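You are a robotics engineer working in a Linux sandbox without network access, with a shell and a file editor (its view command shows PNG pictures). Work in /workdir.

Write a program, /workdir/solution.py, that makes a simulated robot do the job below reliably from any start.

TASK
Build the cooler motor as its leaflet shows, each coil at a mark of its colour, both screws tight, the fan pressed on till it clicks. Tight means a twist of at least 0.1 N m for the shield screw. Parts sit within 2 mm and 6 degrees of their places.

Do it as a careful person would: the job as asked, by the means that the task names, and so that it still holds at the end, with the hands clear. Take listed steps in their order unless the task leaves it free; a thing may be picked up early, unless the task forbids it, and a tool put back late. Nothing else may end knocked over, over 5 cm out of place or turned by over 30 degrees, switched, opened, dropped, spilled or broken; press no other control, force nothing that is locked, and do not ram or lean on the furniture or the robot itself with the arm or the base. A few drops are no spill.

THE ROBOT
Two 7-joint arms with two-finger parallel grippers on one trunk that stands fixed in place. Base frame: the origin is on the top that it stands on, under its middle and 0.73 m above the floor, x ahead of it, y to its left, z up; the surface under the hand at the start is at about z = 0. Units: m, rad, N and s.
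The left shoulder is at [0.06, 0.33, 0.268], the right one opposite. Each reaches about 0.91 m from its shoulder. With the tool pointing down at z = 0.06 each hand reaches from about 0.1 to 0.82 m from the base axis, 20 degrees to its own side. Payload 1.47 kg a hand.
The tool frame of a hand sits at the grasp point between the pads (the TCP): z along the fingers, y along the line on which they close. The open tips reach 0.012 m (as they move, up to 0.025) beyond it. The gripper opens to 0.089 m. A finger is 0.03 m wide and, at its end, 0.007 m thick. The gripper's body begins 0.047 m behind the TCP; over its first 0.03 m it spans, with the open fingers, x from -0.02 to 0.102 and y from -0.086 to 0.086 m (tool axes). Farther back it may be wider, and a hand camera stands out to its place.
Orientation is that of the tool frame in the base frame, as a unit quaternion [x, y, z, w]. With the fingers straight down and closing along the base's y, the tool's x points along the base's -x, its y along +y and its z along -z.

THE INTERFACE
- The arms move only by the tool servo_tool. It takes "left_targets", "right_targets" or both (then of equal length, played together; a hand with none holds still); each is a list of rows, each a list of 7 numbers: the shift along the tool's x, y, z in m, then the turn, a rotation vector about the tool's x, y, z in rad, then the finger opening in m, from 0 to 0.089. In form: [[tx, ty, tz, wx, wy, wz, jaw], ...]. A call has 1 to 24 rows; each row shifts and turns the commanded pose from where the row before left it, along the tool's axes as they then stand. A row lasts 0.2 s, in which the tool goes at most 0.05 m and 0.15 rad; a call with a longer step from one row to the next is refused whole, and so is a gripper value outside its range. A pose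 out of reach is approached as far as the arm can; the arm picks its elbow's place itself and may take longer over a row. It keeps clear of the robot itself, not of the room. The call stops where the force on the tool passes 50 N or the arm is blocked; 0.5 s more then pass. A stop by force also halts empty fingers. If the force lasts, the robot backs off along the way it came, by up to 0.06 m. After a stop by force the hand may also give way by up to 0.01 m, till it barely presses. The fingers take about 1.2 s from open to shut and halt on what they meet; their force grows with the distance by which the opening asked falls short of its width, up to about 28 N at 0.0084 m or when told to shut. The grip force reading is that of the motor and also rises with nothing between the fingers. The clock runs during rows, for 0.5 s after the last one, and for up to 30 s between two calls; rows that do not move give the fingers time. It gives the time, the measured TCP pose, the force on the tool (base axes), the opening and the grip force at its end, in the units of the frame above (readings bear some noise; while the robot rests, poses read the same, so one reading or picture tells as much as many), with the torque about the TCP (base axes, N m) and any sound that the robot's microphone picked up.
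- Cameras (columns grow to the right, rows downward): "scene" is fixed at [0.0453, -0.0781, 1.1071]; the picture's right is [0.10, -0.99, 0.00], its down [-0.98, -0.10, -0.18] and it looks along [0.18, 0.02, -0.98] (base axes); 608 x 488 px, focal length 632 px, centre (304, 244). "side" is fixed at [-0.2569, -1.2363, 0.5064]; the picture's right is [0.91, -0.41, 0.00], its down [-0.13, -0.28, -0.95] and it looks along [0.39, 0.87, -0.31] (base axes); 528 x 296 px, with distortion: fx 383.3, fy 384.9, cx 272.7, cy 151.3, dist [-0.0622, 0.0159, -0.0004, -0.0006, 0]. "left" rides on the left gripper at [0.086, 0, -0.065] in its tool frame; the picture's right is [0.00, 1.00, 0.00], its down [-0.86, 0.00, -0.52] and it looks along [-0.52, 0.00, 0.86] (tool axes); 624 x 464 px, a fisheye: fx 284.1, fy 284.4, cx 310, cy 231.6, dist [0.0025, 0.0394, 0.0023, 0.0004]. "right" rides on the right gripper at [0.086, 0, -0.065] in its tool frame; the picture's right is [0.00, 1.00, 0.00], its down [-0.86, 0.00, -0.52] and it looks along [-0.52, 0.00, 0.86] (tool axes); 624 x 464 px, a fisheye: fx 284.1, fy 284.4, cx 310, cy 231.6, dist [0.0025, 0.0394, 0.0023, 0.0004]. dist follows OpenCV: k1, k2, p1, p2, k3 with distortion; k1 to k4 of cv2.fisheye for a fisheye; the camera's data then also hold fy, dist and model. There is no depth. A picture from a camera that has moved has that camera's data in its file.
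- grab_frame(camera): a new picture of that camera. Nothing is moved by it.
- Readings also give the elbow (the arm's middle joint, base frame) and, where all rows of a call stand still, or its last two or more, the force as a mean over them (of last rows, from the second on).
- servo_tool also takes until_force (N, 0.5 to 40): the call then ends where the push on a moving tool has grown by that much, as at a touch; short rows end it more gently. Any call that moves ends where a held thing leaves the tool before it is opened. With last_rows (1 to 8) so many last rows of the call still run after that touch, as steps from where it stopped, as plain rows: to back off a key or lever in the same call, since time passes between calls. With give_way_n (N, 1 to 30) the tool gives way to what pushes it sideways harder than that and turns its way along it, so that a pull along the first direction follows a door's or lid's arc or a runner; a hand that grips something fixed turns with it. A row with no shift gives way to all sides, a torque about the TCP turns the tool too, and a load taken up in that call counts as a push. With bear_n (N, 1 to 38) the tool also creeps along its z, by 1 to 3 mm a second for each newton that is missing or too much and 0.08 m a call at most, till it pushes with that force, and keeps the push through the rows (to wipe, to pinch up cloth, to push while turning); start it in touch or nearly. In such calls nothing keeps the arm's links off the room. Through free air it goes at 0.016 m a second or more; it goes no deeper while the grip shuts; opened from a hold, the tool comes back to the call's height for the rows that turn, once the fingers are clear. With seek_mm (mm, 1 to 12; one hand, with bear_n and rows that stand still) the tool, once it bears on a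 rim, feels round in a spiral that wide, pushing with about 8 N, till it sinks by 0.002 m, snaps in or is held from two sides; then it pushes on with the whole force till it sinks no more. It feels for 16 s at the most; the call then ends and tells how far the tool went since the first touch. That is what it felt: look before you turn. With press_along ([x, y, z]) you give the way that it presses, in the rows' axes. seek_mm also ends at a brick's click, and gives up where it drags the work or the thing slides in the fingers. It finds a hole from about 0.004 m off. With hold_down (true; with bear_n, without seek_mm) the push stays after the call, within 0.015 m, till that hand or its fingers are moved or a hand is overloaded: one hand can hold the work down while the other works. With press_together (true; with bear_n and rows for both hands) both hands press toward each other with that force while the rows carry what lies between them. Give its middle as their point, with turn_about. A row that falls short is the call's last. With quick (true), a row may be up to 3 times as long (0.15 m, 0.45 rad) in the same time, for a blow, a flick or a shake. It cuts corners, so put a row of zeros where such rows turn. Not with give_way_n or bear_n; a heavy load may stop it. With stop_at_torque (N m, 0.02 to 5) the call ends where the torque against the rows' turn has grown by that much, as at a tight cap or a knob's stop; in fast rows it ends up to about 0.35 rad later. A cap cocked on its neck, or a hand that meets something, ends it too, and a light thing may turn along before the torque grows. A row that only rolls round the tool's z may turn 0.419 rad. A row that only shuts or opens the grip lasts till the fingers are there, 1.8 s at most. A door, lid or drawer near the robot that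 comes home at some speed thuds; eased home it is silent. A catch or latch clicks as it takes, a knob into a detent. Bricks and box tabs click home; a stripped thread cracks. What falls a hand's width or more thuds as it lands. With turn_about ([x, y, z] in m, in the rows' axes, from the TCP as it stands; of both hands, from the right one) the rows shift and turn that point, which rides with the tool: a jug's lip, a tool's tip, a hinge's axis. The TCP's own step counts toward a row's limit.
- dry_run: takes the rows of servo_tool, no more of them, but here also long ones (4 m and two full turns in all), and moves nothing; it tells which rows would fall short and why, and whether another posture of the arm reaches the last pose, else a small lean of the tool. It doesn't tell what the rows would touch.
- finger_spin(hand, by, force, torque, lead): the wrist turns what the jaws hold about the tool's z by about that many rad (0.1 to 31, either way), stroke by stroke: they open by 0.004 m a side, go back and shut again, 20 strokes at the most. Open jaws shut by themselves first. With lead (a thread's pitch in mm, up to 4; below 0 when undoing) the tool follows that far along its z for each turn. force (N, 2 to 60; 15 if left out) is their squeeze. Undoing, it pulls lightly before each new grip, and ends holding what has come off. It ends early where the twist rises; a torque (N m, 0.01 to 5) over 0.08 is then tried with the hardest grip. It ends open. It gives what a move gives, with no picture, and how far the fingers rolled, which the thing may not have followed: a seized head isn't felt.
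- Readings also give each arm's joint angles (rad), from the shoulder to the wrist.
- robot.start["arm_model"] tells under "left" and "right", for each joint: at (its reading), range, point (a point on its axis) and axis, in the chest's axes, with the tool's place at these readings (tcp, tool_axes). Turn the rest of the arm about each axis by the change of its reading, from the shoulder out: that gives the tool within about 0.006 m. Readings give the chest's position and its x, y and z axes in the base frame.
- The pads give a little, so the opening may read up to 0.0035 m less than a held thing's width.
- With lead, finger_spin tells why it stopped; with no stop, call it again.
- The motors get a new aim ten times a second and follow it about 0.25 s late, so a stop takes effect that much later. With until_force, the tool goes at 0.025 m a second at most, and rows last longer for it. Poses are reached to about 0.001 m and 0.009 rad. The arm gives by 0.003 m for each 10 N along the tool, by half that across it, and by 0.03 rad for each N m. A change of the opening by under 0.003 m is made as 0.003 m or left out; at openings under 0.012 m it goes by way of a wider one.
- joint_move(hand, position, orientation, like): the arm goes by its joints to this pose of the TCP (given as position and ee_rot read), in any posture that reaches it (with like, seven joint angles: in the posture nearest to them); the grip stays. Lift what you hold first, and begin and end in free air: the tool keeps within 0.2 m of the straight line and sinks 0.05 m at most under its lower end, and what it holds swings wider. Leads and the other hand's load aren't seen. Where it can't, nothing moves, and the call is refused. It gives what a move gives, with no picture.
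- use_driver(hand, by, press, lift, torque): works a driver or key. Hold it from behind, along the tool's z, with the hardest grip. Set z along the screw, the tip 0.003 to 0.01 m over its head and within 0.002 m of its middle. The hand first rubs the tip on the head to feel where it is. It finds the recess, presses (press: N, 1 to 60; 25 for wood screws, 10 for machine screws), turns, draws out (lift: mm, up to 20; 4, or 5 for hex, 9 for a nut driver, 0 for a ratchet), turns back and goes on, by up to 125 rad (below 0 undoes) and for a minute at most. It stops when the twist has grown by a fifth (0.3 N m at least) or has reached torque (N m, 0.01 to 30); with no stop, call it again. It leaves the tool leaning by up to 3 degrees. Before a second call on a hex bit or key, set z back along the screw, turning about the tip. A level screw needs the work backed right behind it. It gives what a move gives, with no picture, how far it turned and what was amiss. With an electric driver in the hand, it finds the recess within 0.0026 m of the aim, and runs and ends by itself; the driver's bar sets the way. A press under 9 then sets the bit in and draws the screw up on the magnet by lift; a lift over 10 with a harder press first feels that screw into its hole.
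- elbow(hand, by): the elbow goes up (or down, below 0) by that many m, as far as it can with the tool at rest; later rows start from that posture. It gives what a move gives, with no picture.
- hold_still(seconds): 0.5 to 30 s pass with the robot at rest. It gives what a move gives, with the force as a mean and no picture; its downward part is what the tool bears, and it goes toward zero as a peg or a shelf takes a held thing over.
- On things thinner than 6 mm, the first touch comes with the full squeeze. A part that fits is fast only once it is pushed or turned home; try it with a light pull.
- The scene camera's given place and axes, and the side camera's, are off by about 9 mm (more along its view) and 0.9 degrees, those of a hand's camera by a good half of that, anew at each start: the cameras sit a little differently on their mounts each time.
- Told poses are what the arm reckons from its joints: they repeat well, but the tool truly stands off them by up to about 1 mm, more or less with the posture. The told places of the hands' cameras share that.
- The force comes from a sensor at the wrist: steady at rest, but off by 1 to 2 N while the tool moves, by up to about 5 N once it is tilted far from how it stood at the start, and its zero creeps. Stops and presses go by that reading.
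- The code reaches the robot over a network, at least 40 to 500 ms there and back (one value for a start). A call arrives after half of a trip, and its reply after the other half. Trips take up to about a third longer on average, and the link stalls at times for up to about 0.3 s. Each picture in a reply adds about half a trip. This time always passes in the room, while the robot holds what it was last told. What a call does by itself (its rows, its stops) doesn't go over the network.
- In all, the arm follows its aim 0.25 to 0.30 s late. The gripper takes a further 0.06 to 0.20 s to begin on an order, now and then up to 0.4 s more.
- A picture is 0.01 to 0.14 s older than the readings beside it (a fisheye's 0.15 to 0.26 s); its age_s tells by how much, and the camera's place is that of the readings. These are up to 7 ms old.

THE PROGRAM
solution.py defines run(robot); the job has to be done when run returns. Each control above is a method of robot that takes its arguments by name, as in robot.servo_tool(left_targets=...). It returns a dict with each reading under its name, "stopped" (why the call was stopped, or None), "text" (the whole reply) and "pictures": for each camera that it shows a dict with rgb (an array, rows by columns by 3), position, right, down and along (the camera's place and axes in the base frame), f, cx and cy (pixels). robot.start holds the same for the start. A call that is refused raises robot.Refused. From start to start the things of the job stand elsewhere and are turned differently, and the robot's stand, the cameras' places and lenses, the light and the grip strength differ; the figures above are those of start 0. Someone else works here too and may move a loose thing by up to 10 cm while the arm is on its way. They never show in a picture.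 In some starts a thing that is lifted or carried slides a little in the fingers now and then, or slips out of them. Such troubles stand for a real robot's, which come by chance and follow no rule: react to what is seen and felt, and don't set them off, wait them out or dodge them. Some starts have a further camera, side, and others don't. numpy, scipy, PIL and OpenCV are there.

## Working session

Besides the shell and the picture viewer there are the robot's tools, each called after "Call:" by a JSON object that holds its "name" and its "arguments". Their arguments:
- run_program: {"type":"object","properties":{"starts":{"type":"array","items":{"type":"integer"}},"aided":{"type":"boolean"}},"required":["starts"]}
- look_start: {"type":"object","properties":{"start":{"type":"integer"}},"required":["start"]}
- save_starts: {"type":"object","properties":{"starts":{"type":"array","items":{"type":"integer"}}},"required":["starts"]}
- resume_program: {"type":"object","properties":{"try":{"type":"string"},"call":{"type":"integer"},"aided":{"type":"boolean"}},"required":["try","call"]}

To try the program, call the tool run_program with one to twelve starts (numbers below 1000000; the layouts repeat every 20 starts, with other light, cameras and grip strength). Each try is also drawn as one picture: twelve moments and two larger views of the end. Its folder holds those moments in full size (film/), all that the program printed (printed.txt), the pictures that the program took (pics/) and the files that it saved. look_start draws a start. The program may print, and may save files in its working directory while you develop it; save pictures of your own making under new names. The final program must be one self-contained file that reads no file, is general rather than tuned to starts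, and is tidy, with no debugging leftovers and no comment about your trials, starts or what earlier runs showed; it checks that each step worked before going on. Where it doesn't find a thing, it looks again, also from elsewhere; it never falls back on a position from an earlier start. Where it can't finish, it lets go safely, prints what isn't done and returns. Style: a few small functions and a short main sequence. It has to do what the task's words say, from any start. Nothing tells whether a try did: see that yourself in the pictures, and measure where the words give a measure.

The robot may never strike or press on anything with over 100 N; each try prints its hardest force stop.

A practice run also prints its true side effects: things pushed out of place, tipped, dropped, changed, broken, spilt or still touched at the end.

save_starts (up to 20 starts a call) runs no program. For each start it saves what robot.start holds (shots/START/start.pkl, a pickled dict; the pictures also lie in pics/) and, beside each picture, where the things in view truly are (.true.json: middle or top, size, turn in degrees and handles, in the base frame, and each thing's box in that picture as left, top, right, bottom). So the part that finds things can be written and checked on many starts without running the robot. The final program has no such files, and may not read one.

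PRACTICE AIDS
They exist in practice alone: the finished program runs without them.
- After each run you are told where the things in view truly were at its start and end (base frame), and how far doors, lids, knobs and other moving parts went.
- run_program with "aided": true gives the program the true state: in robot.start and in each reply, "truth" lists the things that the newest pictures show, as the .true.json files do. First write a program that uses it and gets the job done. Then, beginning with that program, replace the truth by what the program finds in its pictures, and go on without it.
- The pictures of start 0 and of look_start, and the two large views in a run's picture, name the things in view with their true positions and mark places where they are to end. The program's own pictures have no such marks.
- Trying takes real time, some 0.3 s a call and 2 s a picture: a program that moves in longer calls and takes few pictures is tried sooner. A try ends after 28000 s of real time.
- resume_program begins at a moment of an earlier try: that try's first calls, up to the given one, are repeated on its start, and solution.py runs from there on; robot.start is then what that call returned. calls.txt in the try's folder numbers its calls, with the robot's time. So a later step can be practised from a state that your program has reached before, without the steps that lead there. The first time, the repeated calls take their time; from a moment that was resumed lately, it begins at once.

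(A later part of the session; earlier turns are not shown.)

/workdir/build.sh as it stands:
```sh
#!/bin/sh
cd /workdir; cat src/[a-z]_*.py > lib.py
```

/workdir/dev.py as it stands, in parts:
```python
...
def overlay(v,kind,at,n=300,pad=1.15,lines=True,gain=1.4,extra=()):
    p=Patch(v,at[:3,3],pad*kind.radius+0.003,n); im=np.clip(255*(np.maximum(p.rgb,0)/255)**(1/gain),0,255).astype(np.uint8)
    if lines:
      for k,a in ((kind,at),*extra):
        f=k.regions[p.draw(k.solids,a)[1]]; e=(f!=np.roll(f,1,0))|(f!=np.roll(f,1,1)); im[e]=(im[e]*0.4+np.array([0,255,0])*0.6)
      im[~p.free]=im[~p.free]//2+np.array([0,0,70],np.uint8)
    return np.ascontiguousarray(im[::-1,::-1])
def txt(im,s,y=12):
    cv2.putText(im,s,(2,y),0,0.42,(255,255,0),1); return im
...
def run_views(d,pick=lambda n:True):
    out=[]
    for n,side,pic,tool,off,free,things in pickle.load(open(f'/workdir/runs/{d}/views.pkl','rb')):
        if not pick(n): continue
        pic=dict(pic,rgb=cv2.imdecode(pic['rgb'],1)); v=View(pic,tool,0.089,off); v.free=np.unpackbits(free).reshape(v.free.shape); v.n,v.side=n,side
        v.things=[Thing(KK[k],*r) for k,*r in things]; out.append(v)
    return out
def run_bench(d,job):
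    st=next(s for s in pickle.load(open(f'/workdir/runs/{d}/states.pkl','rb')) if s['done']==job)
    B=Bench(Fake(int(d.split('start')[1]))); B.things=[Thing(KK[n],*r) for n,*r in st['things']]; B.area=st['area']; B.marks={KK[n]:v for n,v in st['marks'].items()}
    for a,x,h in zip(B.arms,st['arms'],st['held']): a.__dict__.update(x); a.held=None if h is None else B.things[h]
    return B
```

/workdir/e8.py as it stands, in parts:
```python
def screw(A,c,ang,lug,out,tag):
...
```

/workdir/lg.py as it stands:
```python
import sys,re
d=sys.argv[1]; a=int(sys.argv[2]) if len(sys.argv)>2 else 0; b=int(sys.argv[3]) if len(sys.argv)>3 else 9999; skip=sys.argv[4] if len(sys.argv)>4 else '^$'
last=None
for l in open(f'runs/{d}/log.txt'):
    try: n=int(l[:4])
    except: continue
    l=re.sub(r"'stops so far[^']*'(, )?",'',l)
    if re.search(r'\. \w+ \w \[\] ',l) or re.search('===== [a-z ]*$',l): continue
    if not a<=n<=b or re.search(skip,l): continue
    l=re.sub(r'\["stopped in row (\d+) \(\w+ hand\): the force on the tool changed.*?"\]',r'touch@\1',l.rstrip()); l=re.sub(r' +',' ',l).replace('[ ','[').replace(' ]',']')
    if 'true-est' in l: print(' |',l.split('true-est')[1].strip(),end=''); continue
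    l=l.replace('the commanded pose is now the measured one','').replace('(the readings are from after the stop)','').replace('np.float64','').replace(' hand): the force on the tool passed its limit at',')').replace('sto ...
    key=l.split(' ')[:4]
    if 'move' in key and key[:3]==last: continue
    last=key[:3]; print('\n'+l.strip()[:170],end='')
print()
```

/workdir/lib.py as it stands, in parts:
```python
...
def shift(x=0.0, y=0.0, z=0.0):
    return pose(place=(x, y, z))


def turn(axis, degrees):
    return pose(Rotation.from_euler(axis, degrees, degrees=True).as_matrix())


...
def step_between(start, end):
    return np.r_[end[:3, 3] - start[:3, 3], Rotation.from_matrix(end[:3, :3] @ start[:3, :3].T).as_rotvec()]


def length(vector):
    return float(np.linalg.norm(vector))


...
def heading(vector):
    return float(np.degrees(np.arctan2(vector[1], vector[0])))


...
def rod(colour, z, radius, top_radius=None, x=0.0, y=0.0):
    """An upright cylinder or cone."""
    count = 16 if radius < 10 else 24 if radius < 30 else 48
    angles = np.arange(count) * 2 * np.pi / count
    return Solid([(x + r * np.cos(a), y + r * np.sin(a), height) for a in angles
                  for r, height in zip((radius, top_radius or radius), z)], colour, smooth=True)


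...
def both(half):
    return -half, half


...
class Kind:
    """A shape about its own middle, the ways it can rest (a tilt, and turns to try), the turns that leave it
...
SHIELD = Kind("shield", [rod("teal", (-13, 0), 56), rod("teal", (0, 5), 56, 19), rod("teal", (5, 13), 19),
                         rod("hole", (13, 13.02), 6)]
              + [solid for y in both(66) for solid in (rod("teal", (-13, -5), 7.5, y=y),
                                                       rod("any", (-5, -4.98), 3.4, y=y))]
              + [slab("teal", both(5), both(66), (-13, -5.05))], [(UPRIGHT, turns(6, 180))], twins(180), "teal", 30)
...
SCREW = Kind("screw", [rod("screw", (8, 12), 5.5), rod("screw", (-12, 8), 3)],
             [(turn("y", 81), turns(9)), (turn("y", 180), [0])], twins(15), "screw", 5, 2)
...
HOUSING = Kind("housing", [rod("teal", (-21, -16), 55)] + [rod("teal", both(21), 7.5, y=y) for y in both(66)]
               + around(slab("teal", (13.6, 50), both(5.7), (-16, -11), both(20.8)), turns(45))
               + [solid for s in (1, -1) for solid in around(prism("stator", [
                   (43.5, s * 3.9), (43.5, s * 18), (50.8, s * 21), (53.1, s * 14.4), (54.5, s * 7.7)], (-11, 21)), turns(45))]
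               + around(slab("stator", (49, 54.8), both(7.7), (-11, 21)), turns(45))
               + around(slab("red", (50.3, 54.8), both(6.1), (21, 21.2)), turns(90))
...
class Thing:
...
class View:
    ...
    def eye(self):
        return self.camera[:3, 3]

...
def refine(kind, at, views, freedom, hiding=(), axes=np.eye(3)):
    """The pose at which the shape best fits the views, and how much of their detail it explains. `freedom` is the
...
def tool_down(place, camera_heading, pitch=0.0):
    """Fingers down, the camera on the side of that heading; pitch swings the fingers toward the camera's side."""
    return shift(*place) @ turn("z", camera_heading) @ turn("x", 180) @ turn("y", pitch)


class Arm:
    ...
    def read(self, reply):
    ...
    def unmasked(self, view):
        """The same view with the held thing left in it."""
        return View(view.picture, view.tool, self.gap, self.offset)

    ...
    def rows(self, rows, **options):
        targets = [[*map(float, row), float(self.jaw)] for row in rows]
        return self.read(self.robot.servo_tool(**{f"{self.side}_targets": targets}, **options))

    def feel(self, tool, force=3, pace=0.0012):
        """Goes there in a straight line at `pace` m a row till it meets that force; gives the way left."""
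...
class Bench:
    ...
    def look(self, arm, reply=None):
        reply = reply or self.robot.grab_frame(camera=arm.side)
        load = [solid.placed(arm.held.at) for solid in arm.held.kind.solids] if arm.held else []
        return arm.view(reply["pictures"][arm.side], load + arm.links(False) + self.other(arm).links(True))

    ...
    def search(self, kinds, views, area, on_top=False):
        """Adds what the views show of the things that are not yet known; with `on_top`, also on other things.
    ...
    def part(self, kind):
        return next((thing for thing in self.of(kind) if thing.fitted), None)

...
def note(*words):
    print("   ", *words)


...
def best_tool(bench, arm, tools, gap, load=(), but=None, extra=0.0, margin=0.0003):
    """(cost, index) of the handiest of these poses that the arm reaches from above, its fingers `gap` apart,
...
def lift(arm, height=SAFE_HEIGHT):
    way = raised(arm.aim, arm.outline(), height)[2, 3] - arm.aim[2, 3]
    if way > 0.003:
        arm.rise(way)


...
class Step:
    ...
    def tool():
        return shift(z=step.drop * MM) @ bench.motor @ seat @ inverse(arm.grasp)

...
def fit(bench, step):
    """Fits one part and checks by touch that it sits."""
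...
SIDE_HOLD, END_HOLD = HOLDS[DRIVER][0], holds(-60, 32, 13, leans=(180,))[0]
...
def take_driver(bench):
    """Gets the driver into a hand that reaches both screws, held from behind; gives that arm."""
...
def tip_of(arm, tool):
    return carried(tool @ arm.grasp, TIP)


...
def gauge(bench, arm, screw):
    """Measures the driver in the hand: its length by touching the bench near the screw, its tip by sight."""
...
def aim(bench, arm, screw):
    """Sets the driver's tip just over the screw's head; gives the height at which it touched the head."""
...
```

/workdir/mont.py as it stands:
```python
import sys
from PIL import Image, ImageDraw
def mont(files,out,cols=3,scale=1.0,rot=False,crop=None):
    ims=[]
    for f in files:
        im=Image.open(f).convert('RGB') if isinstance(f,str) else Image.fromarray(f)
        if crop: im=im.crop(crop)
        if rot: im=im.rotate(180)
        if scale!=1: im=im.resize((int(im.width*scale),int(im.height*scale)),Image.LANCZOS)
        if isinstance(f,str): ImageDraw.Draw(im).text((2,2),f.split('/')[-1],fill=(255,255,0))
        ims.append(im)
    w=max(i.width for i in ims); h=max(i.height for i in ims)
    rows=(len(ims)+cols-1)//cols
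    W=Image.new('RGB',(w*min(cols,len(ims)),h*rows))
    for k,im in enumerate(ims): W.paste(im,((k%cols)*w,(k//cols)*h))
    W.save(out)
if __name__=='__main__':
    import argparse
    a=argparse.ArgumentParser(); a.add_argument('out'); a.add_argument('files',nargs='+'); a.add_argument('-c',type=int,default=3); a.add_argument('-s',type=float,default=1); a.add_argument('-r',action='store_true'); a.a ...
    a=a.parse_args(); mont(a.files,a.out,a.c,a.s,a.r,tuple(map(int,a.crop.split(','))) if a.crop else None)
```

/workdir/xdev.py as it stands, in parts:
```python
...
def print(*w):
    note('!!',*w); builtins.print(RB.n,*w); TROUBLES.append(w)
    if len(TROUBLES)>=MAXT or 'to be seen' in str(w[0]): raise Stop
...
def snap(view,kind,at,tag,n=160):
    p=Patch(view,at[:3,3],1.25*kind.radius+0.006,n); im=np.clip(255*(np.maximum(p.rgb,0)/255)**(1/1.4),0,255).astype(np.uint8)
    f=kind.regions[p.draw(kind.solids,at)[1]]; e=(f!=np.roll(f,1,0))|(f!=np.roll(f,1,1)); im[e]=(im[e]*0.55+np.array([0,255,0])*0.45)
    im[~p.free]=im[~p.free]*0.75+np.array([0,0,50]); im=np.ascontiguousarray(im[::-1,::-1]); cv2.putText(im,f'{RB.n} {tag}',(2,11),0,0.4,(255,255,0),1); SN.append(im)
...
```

```bash
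cd /workdir; sed -n '/^class Patch/,/^def hints/p' src/c_vision.py | head -210; grep -n "^def \|^class " src/c_vision.py
```

```text
class Patch:
    """A square part of a view, as a pinhole camera would see it that looks straight at a point."""

    def __init__(self, view, centre, radius, size):
        self.eye, self.size = view.eye, size
        along = unit(centre - self.eye)
        right = unit(np.cross(along, view.camera[:3, :3] @ (0.4, 0.9, 0)))
        self.axes = np.array([right, np.cross(along, right), along])
        self.focal = size / 2 * length(centre - self.eye) / radius
        self.rays = self.ray(np.dstack(np.meshgrid(np.arange(size), np.arange(size))))
        pixels = view.pixels(self.eye + self.rays)
        self.rgb, self.free = picked(np.float32(view.rgb), pixels), picked(view.free, pixels) > 0
        self.wood = view.wood
        self.blur = max(0.6, 0.9 * self.focal / view.focal[0])

    def ray(self, pixels):
        flat = (np.asarray(pixels) - (self.size - 1) / 2) / self.focal
        return unit(flat @ self.axes[:2] + self.axes[2])

    def draw(self, solids, at):
        depth, face = cast(solids, at, self.eye, self.rays.reshape(-1, 3))
        return depth.reshape(self.free.shape), face.reshape(self.free.shape)

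    def nearest(self, things):
        """The distance, pixel by pixel, to the nearest of these things."""
        depths = [self.draw(thing.kind.solids, thing.at)[0] for thing in things]
        return np.min([np.full(self.free.shape, np.inf)] + depths, axis=0)


def blurred(image, sigma):
    return cv2.GaussianBlur(image.astype(np.float32), (0, 0), sigma)


def outline_terms(patch, kind, at, hidden, softness):
    """Least-squares terms that pull the borders of the drawn faces onto those of the picture, and how much
    of the picture's detail these borders explain."""
    depth, face = patch.draw(kind.solids, at)
    face, depth = kind.regions[face], np.minimum(depth, 9)
    free = patch.free & ~(hidden < np.where(face < 0, length(at[:3, 3] - patch.eye), depth))
    image = np.sqrt(np.maximum(patch.rgb, 0) / patch.wood)
    sigma = np.hypot(patch.blur, softness)
    drawn, slopes = np.zeros_like(image), np.zeros((2, *image.shape), np.float32)
    for number in np.unique(face):
        soft = blurred(face == number, sigma)
        weight = ((face == number) * free * blurred(face == number, patch.blur) ** 6)[..., None]
        local = blurred(np.dstack([image * weight, weight]), 3 * patch.blur + softness)
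        mean = (image * weight).sum((0, 1)) / (weight.sum() + 1e-9)
        colour = (local[..., :3] + 1e-4 * mean) / (local[..., 3:] + 1e-4)
        drawn += soft[..., None] * colour
        slopes += np.array(np.gradient(soft))[::-1, ..., None] * colour
    error = (blurred(image, softness) if softness else image) - drawn
    width = np.ones((2 * int(2 * sigma) + 1,) * 2, np.uint8)
    depth = cv2.erode(depth, width)
    used = (depth < 9) & (cv2.erode(free.astype(np.uint8), width) > 0) & (np.abs(slopes).sum((0, 3)) > 0.005)
    seen = patch.rays[used] * depth[used, None]
    local = seen @ patch.axes.T
    flow = patch.focal / local[:, 2, None, None] * (patch.axes[:2] - (local[:, :2] / local[:, 2:])[..., None] * patch.axes[2])
    flow = np.concatenate([flow, np.cross((seen + patch.eye - at[:3, 3])[:, None], flow)], -1)
    jacobian = -np.einsum("dnc,ndk->nck", slopes[:, used], flow)
    left, whole = (0.003 + (rest[used] ** 2).sum(1) for rest in (error, image - blurred(image, 3 * sigma)))
    weight = 1 / left / (4 * sigma ** 2)
    return (np.einsum("n,nck,ncl->kl", weight, jacobian, jacobian),
            np.einsum("n,nck,nc->k", weight, jacobian, error[used]), np.log(whole / left).sum() / sigma ** 2)


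def refine(kind, at, views, freedom, hiding=(), axes=np.eye(3)):
    """The pose at which the shape best fits the views, and how much of their detail it explains. `freedom` is the
    expected error along and about `axes` (mm, degrees); `hiding` are things that may stand in the way."""
    spread = np.kron(np.eye(2), axes) * np.r_[np.array(freedom[:3]) * MM, np.radians(freedom[3:])]
    size = int(np.clip(2 * kind.radius / 0.0005, 80, 220))
    patches = [Patch(view, at[:3, 3], 1.1 * kind.radius + 0.005, size) for view in views]
    hidden, total = [patch.nearest(hiding) for patch in patches], np.zeros(6)
    for softness in (2.5, 2.5, 1.5, 1.5, 0.7, 0, 0, 0):
        terms = [outline_terms(patch, kind, nudged(at, spread @ total), depth, softness)
                 for patch, depth in zip(patches, hidden)]
        normal, pull, explained = (sum(column) for column in zip(*terms))
        total += 1.3 * np.linalg.solve(spread.T @ normal @ spread + np.eye(6), spread.T @ pull - total)
    return nudged(at, spread @ total), explained


class Judge:
    """Scores poses of a shape near one place by the colours that a view has there: the shape's own colours on
    it, and round it the bare bench, or at least not more of the shape's colour."""

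    def __init__(self, kind, view, place, hiding):
        self.kind, self.view = kind, view
        self.patch = Patch(view, place, 1.25 * kind.radius + 0.005, 80 if kind in (RAIL, DRIVER) else 44)
        self.hidden = self.patch.nearest(hiding)

    def tally(self, at, shifts):
        """For each shift of the pose: the votes on the shape, their number, those round it, and their number."""
        kind, view, patch = self.kind, self.view, self.patch
        depth, face = patch.draw(kind.solids, at)
        upward = np.r_[kind.normals @ at[2, :3] > 0.35, False]
        colours = np.where(upward | np.isin(kind.colours, STRONG), kind.colours, "any")[face]
        depth = np.minimum(depth, 9)
        blur = 2 * int(min(1.5 * patch.blur, 3)) + 1
        rim = cv2.erode(depth, np.ones((blur, blur))) == 9
        depth = np.where(face < 0, cv2.erode(depth, np.ones((blur + 4, blur + 4))), depth)
        colours[face < 0] = "any"
        colours[rim] = np.where(np.isinf(self.hidden) & (kind is not LEAFLET), "wood", "rim")[rim]
        asked = (depth < 9) & (depth < self.hidden + 0.001) & (colours != "any")
        sums = np.zeros((4, len(shifts)))
        if asked.any():
            points = patch.eye + patch.rays[asked] * depth[asked, None]
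            still, along_x, along_y = view.pixels(points + np.array([[[0, 0, 0]], [[MM, 0, 0]], [[0, MM, 0]]]))
            pixels = still + np.tensordot(np.float32(shifts[:, :2] / MM), [along_x - still, along_y - still], 1)
            for colour in set(colours[asked]):
                these, row = np.ascontiguousarray(pixels[:, colours[asked] == colour]), 2 * (colour in ("wood", "rim"))
                sums[row + 1] += picked(view.free, these).sum(1)
                if colour != "rim":
                    sums[row] += view.votes(colour, these).sum(1) * (0.4 if row else 1)
                if row:
                    sums[row] -= 0.6 * np.maximum(view.votes(kind.key, these), 0).sum(1)
        return sums


def level_shifts(reach, count):
    return np.array([(x, y, 0) for x in np.linspace(-reach, reach, count) for y in np.linspace(-reach, reach, count)])


def likeness(kind, at, views, hiding=()):
    """Up to 1: how well the views agree that the shape is there; 0 if they hardly show it."""
    sums = sum(Judge(kind, view, at[:3, 3], hiding).tally(at, np.zeros((1, 3))) for view in views)[:, 0]
    return float(sums[0] / (sums[1] + 10) + sums[2] / (sums[3] + 10))


def best_poses(kind, poses, views, reach, hiding=()):
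    """These poses, each moved level by up to `reach` to where the views vote most for it: the best few."""
    def ranked(candidates, shifts):
        judges = [Judge(kind, view, candidates[0][:3, 3], hiding) for view in views]
        totals = [sum(judge.tally(at, shifts) for judge in judges)[::2].sum(0) for at in candidates]
        return [(total.max(), shift(*shifts[total.argmax()]) @ at) for total, at in zip(totals, candidates)]

    step = min(0.2 * kind.radius, 0.8 * kind.spot * MM)
    rough = sorted(ranked(poses, level_shifts(reach, 2 * int(reach / step) + 3)), key=lambda pair: -pair[0])
    fine = [ranked([at], level_shifts(step, 7))[0] for _, at in rough[:6]]
    return [at for _, at in sorted(fine, key=lambda pair: -pair[0])]


def greyness(view, points, hiding):
    """Where the view shows a level grid of points, and how much greyer it is there than the ground (0 to 1)."""
    pixels = view.pixels(points)
    free = picked(view.unexplained(hiding), pixels) > 0
    tint = np.dstack(tints(picked(np.float32(view.rgb), pixels), view.wood)[:2])
    ground = np.median(tint[free], axis=0) if free.any() else 0
    way = np.array([-0.1, 0.22]) - ground
    return free, np.clip((tint - ground) @ way / (way @ way + 0.002), -0.2, 1.2)


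def screw_near(views, place, floor, reach, hiding):
    """The screw whose outline best matches what is grey near a place; shadows and grain leave no trace in that."""
    step, rim, count = 0.5 * MM, 42, int(reach / (0.5 * MM))
    side = np.arange(-count - rim, count + rim + 1) * step
    plane = np.dstack([*np.meshgrid(place[0] + side, place[1] + side), np.full((len(side),) * 2, floor + 0.005)])
    maps = [[np.float32(free * grey ** power) for power in range(3)] for view in views
            for free, grey in [greyness(view, plane, hiding)]]
    best = -np.inf, None
    for at, odds in [(at, 1 - 0.1 * stance) for stance in (0, 1) for at in SCREW.poses(place, floor, stance)]:
        sums = 0
        for view, (free, grey, squared) in zip(views, maps):
            rays, distance = unit(plane[count:-count, count:-count] - view.eye).reshape(-1, 3), length(view.eye - place)
            shape = np.float32(cast(SCREW.solids, at, view.eye, rays)[1] >= 0).reshape(2 * rim + 1, -1)
            window = cv2.dilate(shape, cv2.getStructuringElement(cv2.MORPH_ELLIPSE, (27, 27)))
            shape = blurred(shape, 1.2 * distance / view.focal[0] / step)
            n, g, gg, s, ss, gs = (cv2.matchTemplate(*pair, cv2.TM_CCORR) for pair in (
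                (free, window), (grey, window), (squared, window), (free, shape), (free, shape ** 2), (grey, shape)))
            sums += (np.array([gs, ss, gg]) - np.array([g * s, s * s, g * g]) / (n + 1)) * (0.2 / distance) ** 2
        gain = sums[0] / np.sqrt(sums[1] + 30)
        row, column = np.unravel_index(gain.argmax(), gain.shape)
        if odds * gain.max() > best[0]:
            score = float(gain.max() / np.sqrt(sums[2, row, column] + 10) - 0.3)
            best = odds * gain.max(), Thing(SCREW, shift(side[rim + column], side[rim + row]) @ at, score)
    return best[1]


def hints(kind, colour, views, area, hiding):
5:class View:
73:def picked(image, pixels):
80:def told_pose(picture):
85:def tints(rgb, wood):
105:def votes(tint, colour):
121:def wood_colour(colours):
128:class Patch:
157:def blurred(image, sigma):
161:def outline_terms(patch, kind, at, hidden, softness):
193:def refine(kind, at, views, freedom, hiding=(), axes=np.eye(3)):
208:class Judge:
245:def level_shifts(reach, count):
249:def likeness(kind, at, views, hiding=()):
255:def best_poses(kind, poses, views, reach, hiding=()):
268:def greyness(view, points, hiding):
278:def screw_near(views, place, floor, reach, hiding):
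304:def hints(kind, colour, views, area, hiding):
327:def leaflet_pose(at, views):
```

```bash
cd /workdir; cat > t71.py <<'E'
from dev import *
import lib,sys,re
H2=Kind('housing',HOUSING.solids+[rod("hole",(21,21.02),3.3,y=y) for y in both(66)],key='teal',spot=25)
def both_fit(shield,housing,views):
    s0=shield
    for _ in range(2):
        shield=max((refine(SHIELD,shield@turn('z',a),views,(2,2,0.1,0.01,0.01,2)) for a in ((-5,0,5) if _==0 else (0,))),key=lambda f:f[1])[0]
    housing=refine(H2,housing,views,(1.5,1.5,0.1,0.01,0.01,1.5),[Thing(SHIELD,shield)])[0]
    return shield,housing
ims=[]
for d in sys.argv[1:]:
    L=open(f'runs/{d}/log.txt').read(); a=int(re.search(r'(\d+) ===== job 14',L)[1]); b=re.search(r'(\d+) ===== job 16',L); b=int(b[1]) if b else 9999
    ns=[int(n) for n in re.findall(r'(\d+) track (?:closed motor|shield)',L) if a<int(n)<b][:4]
    tr=dict((int(n),(e,y)) for n,e,y in re.findall(r'(\d+) track (?:closed motor|shield).*\n.*true-est (\[.*\]) yaw (\S+)',L))
    B=run_bench(d,14); h=B.part(HOUSING).at
    for v in run_views(d,lambda n:n in ns):
        s,hh=both_fit(shift(z=.034)@h,h,[v]); f=lambda x,y:(step_between(x,y)*(1e3,1e3,0,0,0,57))[[0,1,5]].round(1)
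        print(d[4:],v.n,'s-h0',f(h,s),'h-h0',f(h,hh),'s-h',f(hh,s),'s',(s[:2,3]*1e3).round(1),round(heading(s[:3,1]),1),tr.get(v.n,'  ')[1])
        ims.append(txt(overlay(v,SHIELD,s,n=260,extra=[(Kind('b',H2.solids[1:3]),hh)]),f'{d[-2:]} {v.n}'))
ims=ims[:18]; ims+=[np.zeros_like(ims[0])]*(-len(ims)%6)
cv2.imwrite('v/a.jpg',np.vstack([np.hstack(ims[i:i+6]) for i in range(0,len(ims),6)])[...,::-1])
E
python t71.py 034_start40 034_start45 034_start42 034_start53 034_start41 034_start57 034_start47 032_start9 032_start19 | sed -E 's/ +/ /g'
```

```text
start40 503 s-h0 [-3.7 0.3 4.6] h-h0 [0.3 0.2 0.8] s-h [-3.9 0.1 3.8] s [352.2 -90.3] -85.5 -85.0
start40 528 s-h0 [0.2 0.5 4.3] h-h0 [ 2.7 -0.6 2.7] s-h [-2.5 1.1 1.6] s [356.1 -90.1] -85.9 -86.0
start40 541 s-h0 [ 1.8 -0.4 4.4] h-h0 [ 0.5 -0.5 -0.1] s-h [1.4 0.2 4.5] s [357.7 -91. ] -85.8 -86.0
start40 544 s-h0 [ 1.3 -0.7 4.7] h-h0 [ 0. 2.3 -0. ] s-h [ 1.3 -3. 4.7] s [357.2 -91.3] -85.4 -86.0
start45 472 s-h0 [-3.9 -0.3 -2.4] h-h0 [ 1.4 -1.3 1.1] s-h [-5.3 1.1 -3.5] s [352.3 -90.3] -92.4 -84.0
start45 486 s-h0 [-3. -1.3 -3.3] h-h0 [ 1.2 -0.8 0.8] s-h [-4.2 -0.5 -4.1] s [353.2 -91.2] -93.3 -84.0
start45 489 s-h0 [-2.9 -2.2 2. ] h-h0 [-0.2 1.7 0.1] s-h [-2.7 -3.9 2. ] s [353.2 -92.1] -87.9 -84.0
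start45 531 s-h0 [-1. -0.6 4.4] h-h0 [ 1. -0.5 0.8] s-h [-2. -0.1 3.6] s [355.1 -90.6] -85.5 -81.0
start42 532 s-h0 [1.2 0.6 0.9] h-h0 [ 2.2 -1.5 -1.2] s-h [-1. 2.1 2.1] s [355.3 9.6] -89.2 -89.0
start42 570 s-h0 [2.1 1.5 0.8] h-h0 [-0.6 0.4 1.6] s-h [ 2.6 1. -0.8] s [356.1 10.4] -89.3 -89.0
start42 573 s-h0 [1.8 1.4 1.2] h-h0 [ 1. -1.8 0.2] s-h [0.7 3.2 1. ] s [355.8 10.3] -88.8 -89.0
start53 494 s-h0 [ 1.1 1.4 -0.8] h-h0 [ 3.9 3. -2.5] s-h [-2.8 -1.6 1.7] s [ 356.5 -288.6] -90.9 -91.0
start53 507 s-h0 [ 1.1 0.3 -0.7] h-h0 [ 0.7 -1.1 0.6] s-h [ 0.4 1.4 -1.4] s [ 356.5 -289.7] -90.9 -91.0
start53 510 s-h0 [ 1.4 -0.5 -0.5] h-h0 [0.9 2.1 0.2] s-h [ 0.5 -2.6 -0.8] s [ 356.8 -290.4] -90.7 -91.0
start41 493 s-h0 [-0.1 0.4 1.4] h-h0 [ 0.9 -1.5 0.2] s-h [-1. 1.9 1.2] s [ 354. -188.2] 91.3 -89.0
start41 509 s-h0 [ 1.4 -1.1 1.6] h-h0 [-1.6 0.3 -1.5] s-h [ 3. -1.4 3. ] s [ 355.5 -189.7] 91.4 -89.0
start41 512 s-h0 [ 0.5 -0.8 1.6] h-h0 [0.7 1.8 0.2] s-h [-0.1 -2.6 1.4] s [ 354.6 -189.5] 91.4 -89.0
start57 510 s-h0 [ 0.5 -0.8 0.4] h-h0 [ 0.6 0.2 -0.4] s-h [-0.1 -1. 0.8] s [352.4 9. ] 91.7 -88.0
start57 540 s-h0 [ 0.5 -1. 0.3] h-h0 [ 1.6 0.8 -1.3] s-h [-1.1 -1.8 1.6] s [352.4 8.9] 91.6 -88.0
start57 543 s-h0 [ 0.5 -1.1 0.6] h-h0 [ 0.6 1.5 -0.5] s-h [-0.1 -2.6 1. ] s [352.4 8.7] 91.8 -88.0
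start47 508 s-h0 [ 0.3 -0.6 0.7] h-h0 [ 3.4 -3. -0.2] s-h [-3.1 2.4 0.8] s [355. 8.4] 90.8 -89.0
start47 521 s-h0 [ 0.8 -1.3 1.1] h-h0 [ 0.9 -1.2 0.7] s-h [-0.2 -0.2 0.4] s [355.4 7.6] 91.2 -89.0
start47 524 s-h0 [ 0.5 -2.5 1. ] h-h0 [-0. 1.5 0.1] s-h [ 0.5 -4. 0.9] s [355.2 6.5] 91.1 -89.0
start9 536 s-h0 [-0.4 0.2 -0. ] h-h0 [ 0.5 -1.3 -0.7] s-h [-1. 1.5 0.7] s [301.6 67.5] 95.8 -84.0
start9 550 s-h0 [ 0.2 -0.9 -0. ] h-h0 [ 1.1 -1.1 0.3] s-h [-0.9 0.2 -0.3] s [302.2 66.4] 95.8 -84.0
start9 553 s-h0 [ 0.4 -0.7 0. ] h-h0 [0.4 2.3 0.2] s-h [-0. -3. -0.1] s [302.4 66.6] 95.9 -84.0
start19 552 s-h0 [-0.3 0.3 1. ] h-h0 [ 2.4 -2.5 -0.5] s-h [-2.7 2.9 1.5] s [354.3 10.7] 91.1 -89.0
start19 573 s-h0 [ 0. -0.6 0.9] h-h0 [ 0.8 -1.4 0.8] s-h [-0.7 0.8 0.1] s [354.6 9.7] 91.0 -89.0
start19 576 s-h0 [ 0.3 -0. 0.8] h-h0 [0.2 2.5 0.2] s-h [ 0.1 -2.5 0.6] s [354.8 10.3] 90.8 -89.0
```

View /workdir/v/a.jpg

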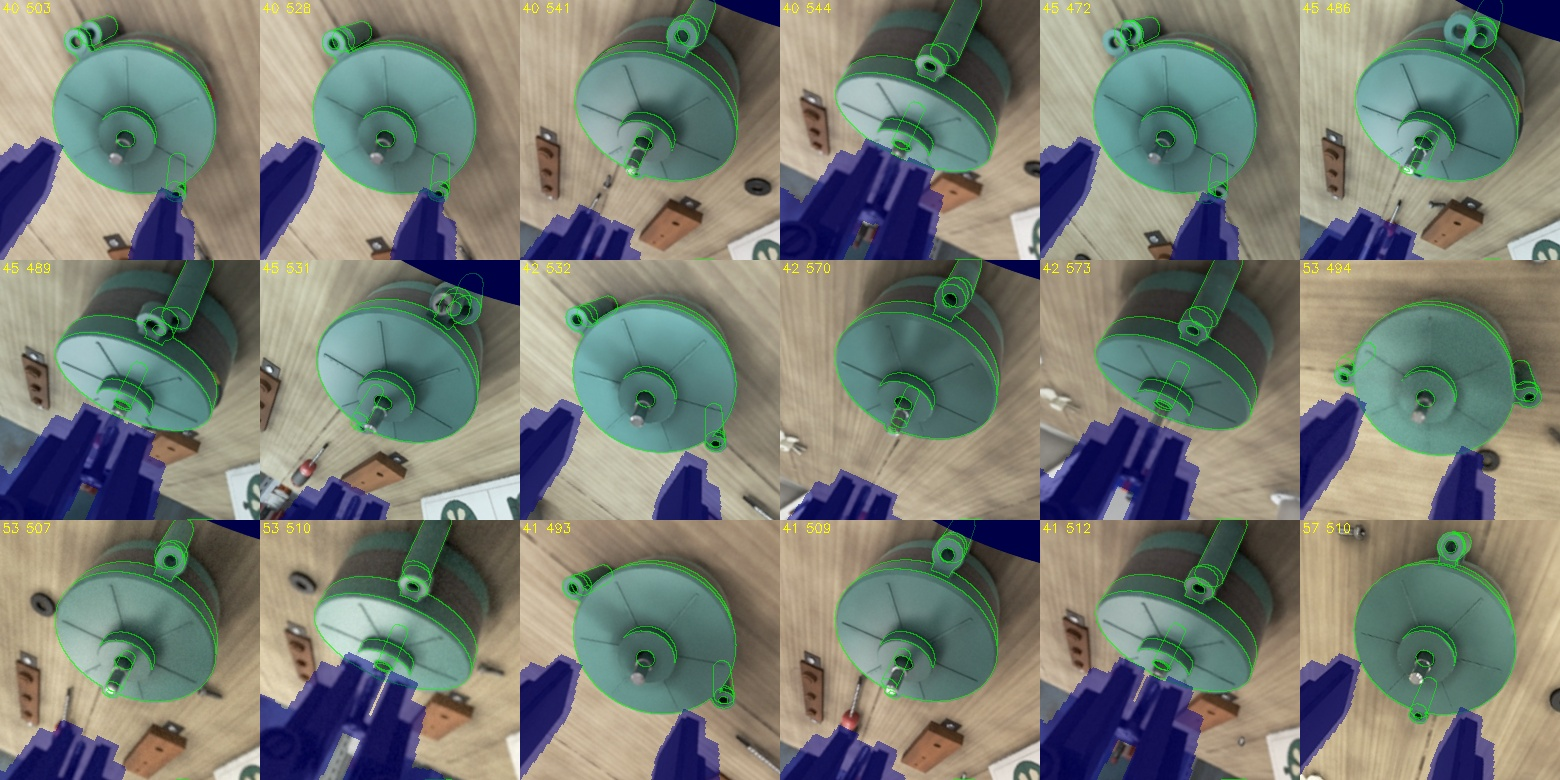

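```bash
cd /workdir
cat > x_drive.py <<'E'

def tip_over(bench, arm, place, tip):
    h=heading(place-arm.base)+135
    tools = [tool_down(place, h) @ shift(*-tip)]
    cost, index = best_tool(bench, arm, tools, END_HOLD.width, [tip], arm.held)
    return cost, tools[index or 0]
def spin(arm, angle, pace=0.2, **options):
    count=int(np.ceil(abs(angle)/pace))
    return arm.rows([[0,0,0,0,0,angle/count]]*count, turn_about=tip_of(arm,np.eye(4)).tolist(), **options)
def state(bench,arm,screw,tag,r=None):
    s=arm.side
    note(tag,'tip',((tip_of(arm,arm.tool)-screw.place*(1,1,0))*1e3).round(1),'j7',arm.angles[6].round(2),'lean',(arm.tool[:2,2]*57).round(1),
         *([np.round(r[s+'_ft_force'],1),np.round(r[s+'_moment'],3),r['stopped']] if r else []))
def truth_screw(bench,arm,screw):
    v=bench.look(arm); snap(arm.unmasked(v),SCREW,screw.at,'drv')
    for t in RB.truth:
        if 'screw' in t['name'] and length(np.subtract(t['centre'],screw.place)[:2])<0.03: note('     T',t['name'][-6:],t['centre'],t['yaw'],t['tilt'])
def tighten(bench, screw):
    arm = take_driver(bench)
    aim(bench, arm, screw)
    truth_screw(bench,arm,screw)
    for k in range(14):
        arm.feel(shift(z=-0.014)@arm.aim,3); state(bench,arm,screw,'down')
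        start=arm.aim
        r=spin(arm,1.5*np.pi,bear_n=PRESS,stop_at_torque=0.2); state(bench,arm,screw,'turned',r)
        truth_screw(bench,arm,screw)
        arm.rows([[0,0,-0.011,0,0,0]])
        if r['stopped']: arm.aim=arm.tool; break
        spin(arm,-1.5*np.pi)
        arm.aim=shift(z=arm.tool[2,3]-start[2,3])@start; state(bench,arm,screw,'back')
    lift(arm); gauge(bench,arm,screw)
PRESS=10
E
./build.sh; cat lib.py xdev.py x_drive.py > solution.py; echo "STOP=18; MAXT=3; RESUME=('034_start57',17)" >> solution.py; python -m pyflakes solution.py | grep -v redef
```

```text
python3.13: No module named pyflakes
```

Call:
{"name": "resume_program", "arguments": {"try": "034_start57", "call": 605, "aided": true}}

```text
start 57: the program ran to its end; ended at 1918 s after 191 calls; force stops 2, the hardest at 50 N; side effects: none; picture: runs/035_start57/film.png
truly, at the start (base frame, m): blued spring washer middle [0.24, -0.172, 0.015], turned -90.0 degrees; sealed motor bearing middle [0.24, -0.227, 0.018], turned -90.0 degrees; red pole coil middle [0.174, 0.061, 0.02], turned -109.0 degrees; yellow pole coil middle [0.275, 0.147, 0.02], turned -1.0 degrees; red pole coil middle [0.186, 0.193, 0.02], turned -51.0 degrees; yellow pole coil middle [0.208, 0.127, 0.02], turned 14.0 degrees; red pole coil middle [0.19, 0.246, 0.02], turned -101.0 degrees; yellow pole coil middle [0.329, 0.281, 0.02], turned -179.0 degrees; red pole coil middle [0.189, 0.358, 0.02], turned -145.0 degrees; yellow pole coil middle [0.305, 0.351, 0.02], turned -38.0 degrees; cage rotor middle [0.245, -0.015, 0.042], turned -103.0 degrees; brass rotor spacer middle [0.469, 0.01, 0.005], turned 48.0 degrees; sealed motor bearing middle [0.24, -0.283, 0.018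], turned -90.0 degrees; upper motor shield middle [0.435, 0.175, 0.013], turned -10.0 degrees; black water slinger middle [0.232, 0.047, 0.003], turned 48.0 degrees; shield screw middle [0.481, -0.119, 0.004], turned -45.0 degrees
truly, at the end (base frame, m): blued spring washer middle [0.352, 0.01, 0.005], turned 133.0 degrees; sealed motor bearing middle [0.353, 0.01, 0.057], turned -160.0 degrees; red pole coil middle [0.317, 0.009, 0.03], turned -179.0 degrees; yellow pole coil middle [0.378, -0.015, 0.03], turned -44.0 degrees; red pole coil middle [0.353, 0.046, 0.03], turned 91.0 degrees; yellow pole coil middle [0.327, 0.035, 0.03], turned 136.0 degrees; red pole coil middle [0.389, 0.01, 0.03], turned 1.0 degrees; yellow pole coil middle [0.378, 0.035, 0.03], turned 46.0 degrees; red pole coil middle [0.353, -0.026, 0.03], turned -89.0 degrees; yellow pole coil middle [0.328, -0.015, 0.03], turned -134.0 degrees; cage rotor middle [0.353, 0.01, 0.049], turned -58.0 degrees; upper motor shield middle [0.353, 0.01, 0.055], turned -88.0 degrees; black water slinger middle [0.232, 0.047, 0.003], turned 48.0 degrees; shield screw middle [0.352, 0.076, 0.042], turned 38.0 degrees; shield screw middle [0.354, -0.056, 0.042], turned -117.0 degrees; cream cooling fan middle [0.484, 0.331, 0.01], turned -92.0 degrees
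calls 796 t 1917.5 real 1682
```

```bash
cd /workdir; python lg.py 035_start57 630 800 'move|joint_move|track|\. servo| back ' | cut -c1-170 | sed -E 's/stopped in row|\(left hand\): the torque against//' | head -100
```

```text
632 driver longer by 5.0
636 tip [-0.5 3.5 178.3] [[-0.6, 2.6], [-0.6, 2.3]] | [0.8 1.5 0.] yaw -89.0 -179 tilt 0 | [2.3 0.7 0.] yaw -89.0 -179 tilt 0
647 touched [353.6 -56.6 56.9] [352.6 -56.6 48.1]
650 down tip [1.1 0.2 57.3] j7 2.36 lean [0.1 0.1]
651 turned tip [-0. 2. 56.4] j7 -2.34 lean [-0.5 0.8] [-1.4 3.5 9.2] [0.44 0.26 -0.03] None
655 down tip [1.7 0.7 57.] j7 2.36 lean [0.1 -0.1]
656 turned tip [0.3 2.2 55.4] j7 -2.34 lean [-0.4 0.7] [-0.9 3.9 9.5] [0.48 0.24 -0.03] None
660 down tip [1. -0.4 58.6] j7 2.37 lean [0.2 -0.]
661 turned tip [1.3 1.6 57.8] j7 -2.33 lean [0.1 0.4] [-0.2 2. 7.2] [0.25 0.11 -0.03] None
665 down tip [0.9 0.7 58.] j7 2.37 lean [0.1 0.1]
666 turned tip [1. 1.4 57.1] j7 -2.32 lean [0. 0.5] [-0.2 2.4 7.8] [0.32 0.15 -0.03] None
670 down tip [0.9 0.2 57.] j7 2.37 lean [0. 0.]
671 turned tip [-0.8 2.6 54.5] j7 -2.32 lean [-0.6 0.7] [-1.8 2.8 8.3] [0.3 0.26 -0.04] None
675 down tip [0.4 0.1 56.5] j7 2.37 lean [0. 0.]
676 turned tip [1. 0.6 55.8] j7 -2.32 lean [-0.1 0.3] [-0.8 2.3 8.9] [0.26 0.15 -0.05] None
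680 down tip [0.6 -0.4 55.8] j7 2.37 lean [0.1 0.1]
681 turned tip [1.1 1. 55.1] j7 -2.33 lean [-0.2 0.2] [-0.7 2.4 9.1] [0.23 0.16 -0.06] None
685 down tip [1.1 0.3 55.1] j7 2.37 lean [0.1 -0.1]
686 turned tip [1.1 1.1 54.4] j7 -2.32 lean [0.1 0.4] [-0.9 3.1 9.1] [0.36 0.11 -0.04] None
690 down tip [0.6 0.4 54.4] j7 2.38 lean [0. 0.]
691 turned tip [-2. -0.5 51.1] j7 -1.19 lean [-0.6 0.3] [0.5 0.8 1.] [-0.08 0.03 -0.06] row 20 (left hand): the torque grew by the amount asked;
698 driver longer by 0.1
702 tip [-3. 2. 178.4] [[-3.8, 0.7], [-3.8, 0.8]]
707 driver longer by 0.1
711 tip [-3.5 2. 178.5] [[-4.1, 1.1], [-4.2, 0.4]] | [2.1 0.7 0.] yaw -88.0 -179 tilt 0 | [1.5 0.7 0.] yaw -88.0 -179 tilt 0
722 touched [351.7 75.2 58.] [350.4 75. 47.9]
724 T screw [0.351, 0.076, 0.048] 69.0 0
725 down tip [1.5 0. 58.1] j7 2.37 lean [-0.1 -0.1]
726 turned tip [1.7 2. 56.5] j7 -2.21 lean [0.1 0.5] [0. 3. 8.8] [0.35 0.09 -0.04] None
727 T screw [0.352, 0.076, 0.047] -170.0 0
730 down tip [1.5 0.5 56.4] j7 2.33 lean [0.2 -0.2]
731 turned tip [1.3 1.8 55.8] j7 -2.24 lean [0.3 0.4] [0.2 2.2 8.4] [0.21 -0.05 -0.06] None
732 T screw [0.352, 0.076, 0.047] -76.0 0
735 down tip [1.4 0.9 55.7] j7 2.29 lean [0.3 0.2]
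736 turned tip [1.2 1.7 55.] j7 -2.29 lean [-0. 0.5] [-0.3 2.6 8.1] [0.2 -0.07 -0.05] None
737 T screw [0.352, 0.076, 0.046] 16.0 0
740 down tip [1.9 1.2 55.] j7 2.25 lean [0.4 0.1]
741 turned tip [0.9 1.7 54.2] j7 -2.32 lean [-0.1 0.1] [-0.3 2.1 7.9] [0.2 0.04 -0.04] None
742 T screw [0.352, 0.076, 0.045] 107.0 0
745 down tip [1.8 0.9 54.2] j7 2.24 lean [0.6 0.1]
746 turned tip [1.4 2. 53.7] j7 -2.33 lean [0.1 0.5] [-0.5 1.5 9.] [0.14 0.07 -0.04] None
747 T screw [0.352, 0.076, 0.044] -163.0 0
750 down tip [1.6 0.9 53.6] j7 2.2 lean [0.3 0.]
751 turned tip [0.8 1.9 52.6] j7 -2.34 lean [0.1 0.2] [-0.8 2.8 8.5] [0.17 0.09 -0.09] None
752 T screw [0.352, 0.076, 0.044] -73.0 0
755 down tip [1.5 0.9 52.8] j7 2.18 lean [0.6 0.1]
756 turned tip [1. 1.7 52.] j7 -2.34 lean [0.1 0.3] [-0.6 2.2 8.7] [0.28 0.09 -0.04] None
757 T screw [0.352, 0.076, 0.043] 18.0 0
760 down tip [2.1 1. 52.] j7 2.17 lean [0.3 0.]
761 turned tip [1.3 1.5 51.3] j7 -2.35 lean [0.2 0.5] [-1. 2.5 8.6] [0.26 0.05 -0.04] None
762 T screw [0.352, 0.076, 0.042] 107.0 0
765 down tip [1.4 0.9 51.2] j7 2.17 lean [0.2 0.2]
766 turned tip [1. 0.4 51.2] j7 1.09 lean [0. 0.4] [0.1 0.5 1.2] [-0.07 0.02 -0.07] row 7 (left hand): the torque grew by the amount asked;
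767 T screw [0.352, 0.076, 0.042] 38.0 0
773 driver longer by 0.1
777 tip [-4. 0.5 178.6] [[-4.9, 0.4], [-4.9, 0.1]]
780 held driver [-2.4 -0.7 2.4 -0.4 0.9 -0.]
786 gap 27.2 27.5
791 held driver [-0.2 -0.2 0.8 -0.7 -3.2 0.7]
796 ===== job 18 t 1917.5 real 1682 cpu 24
```

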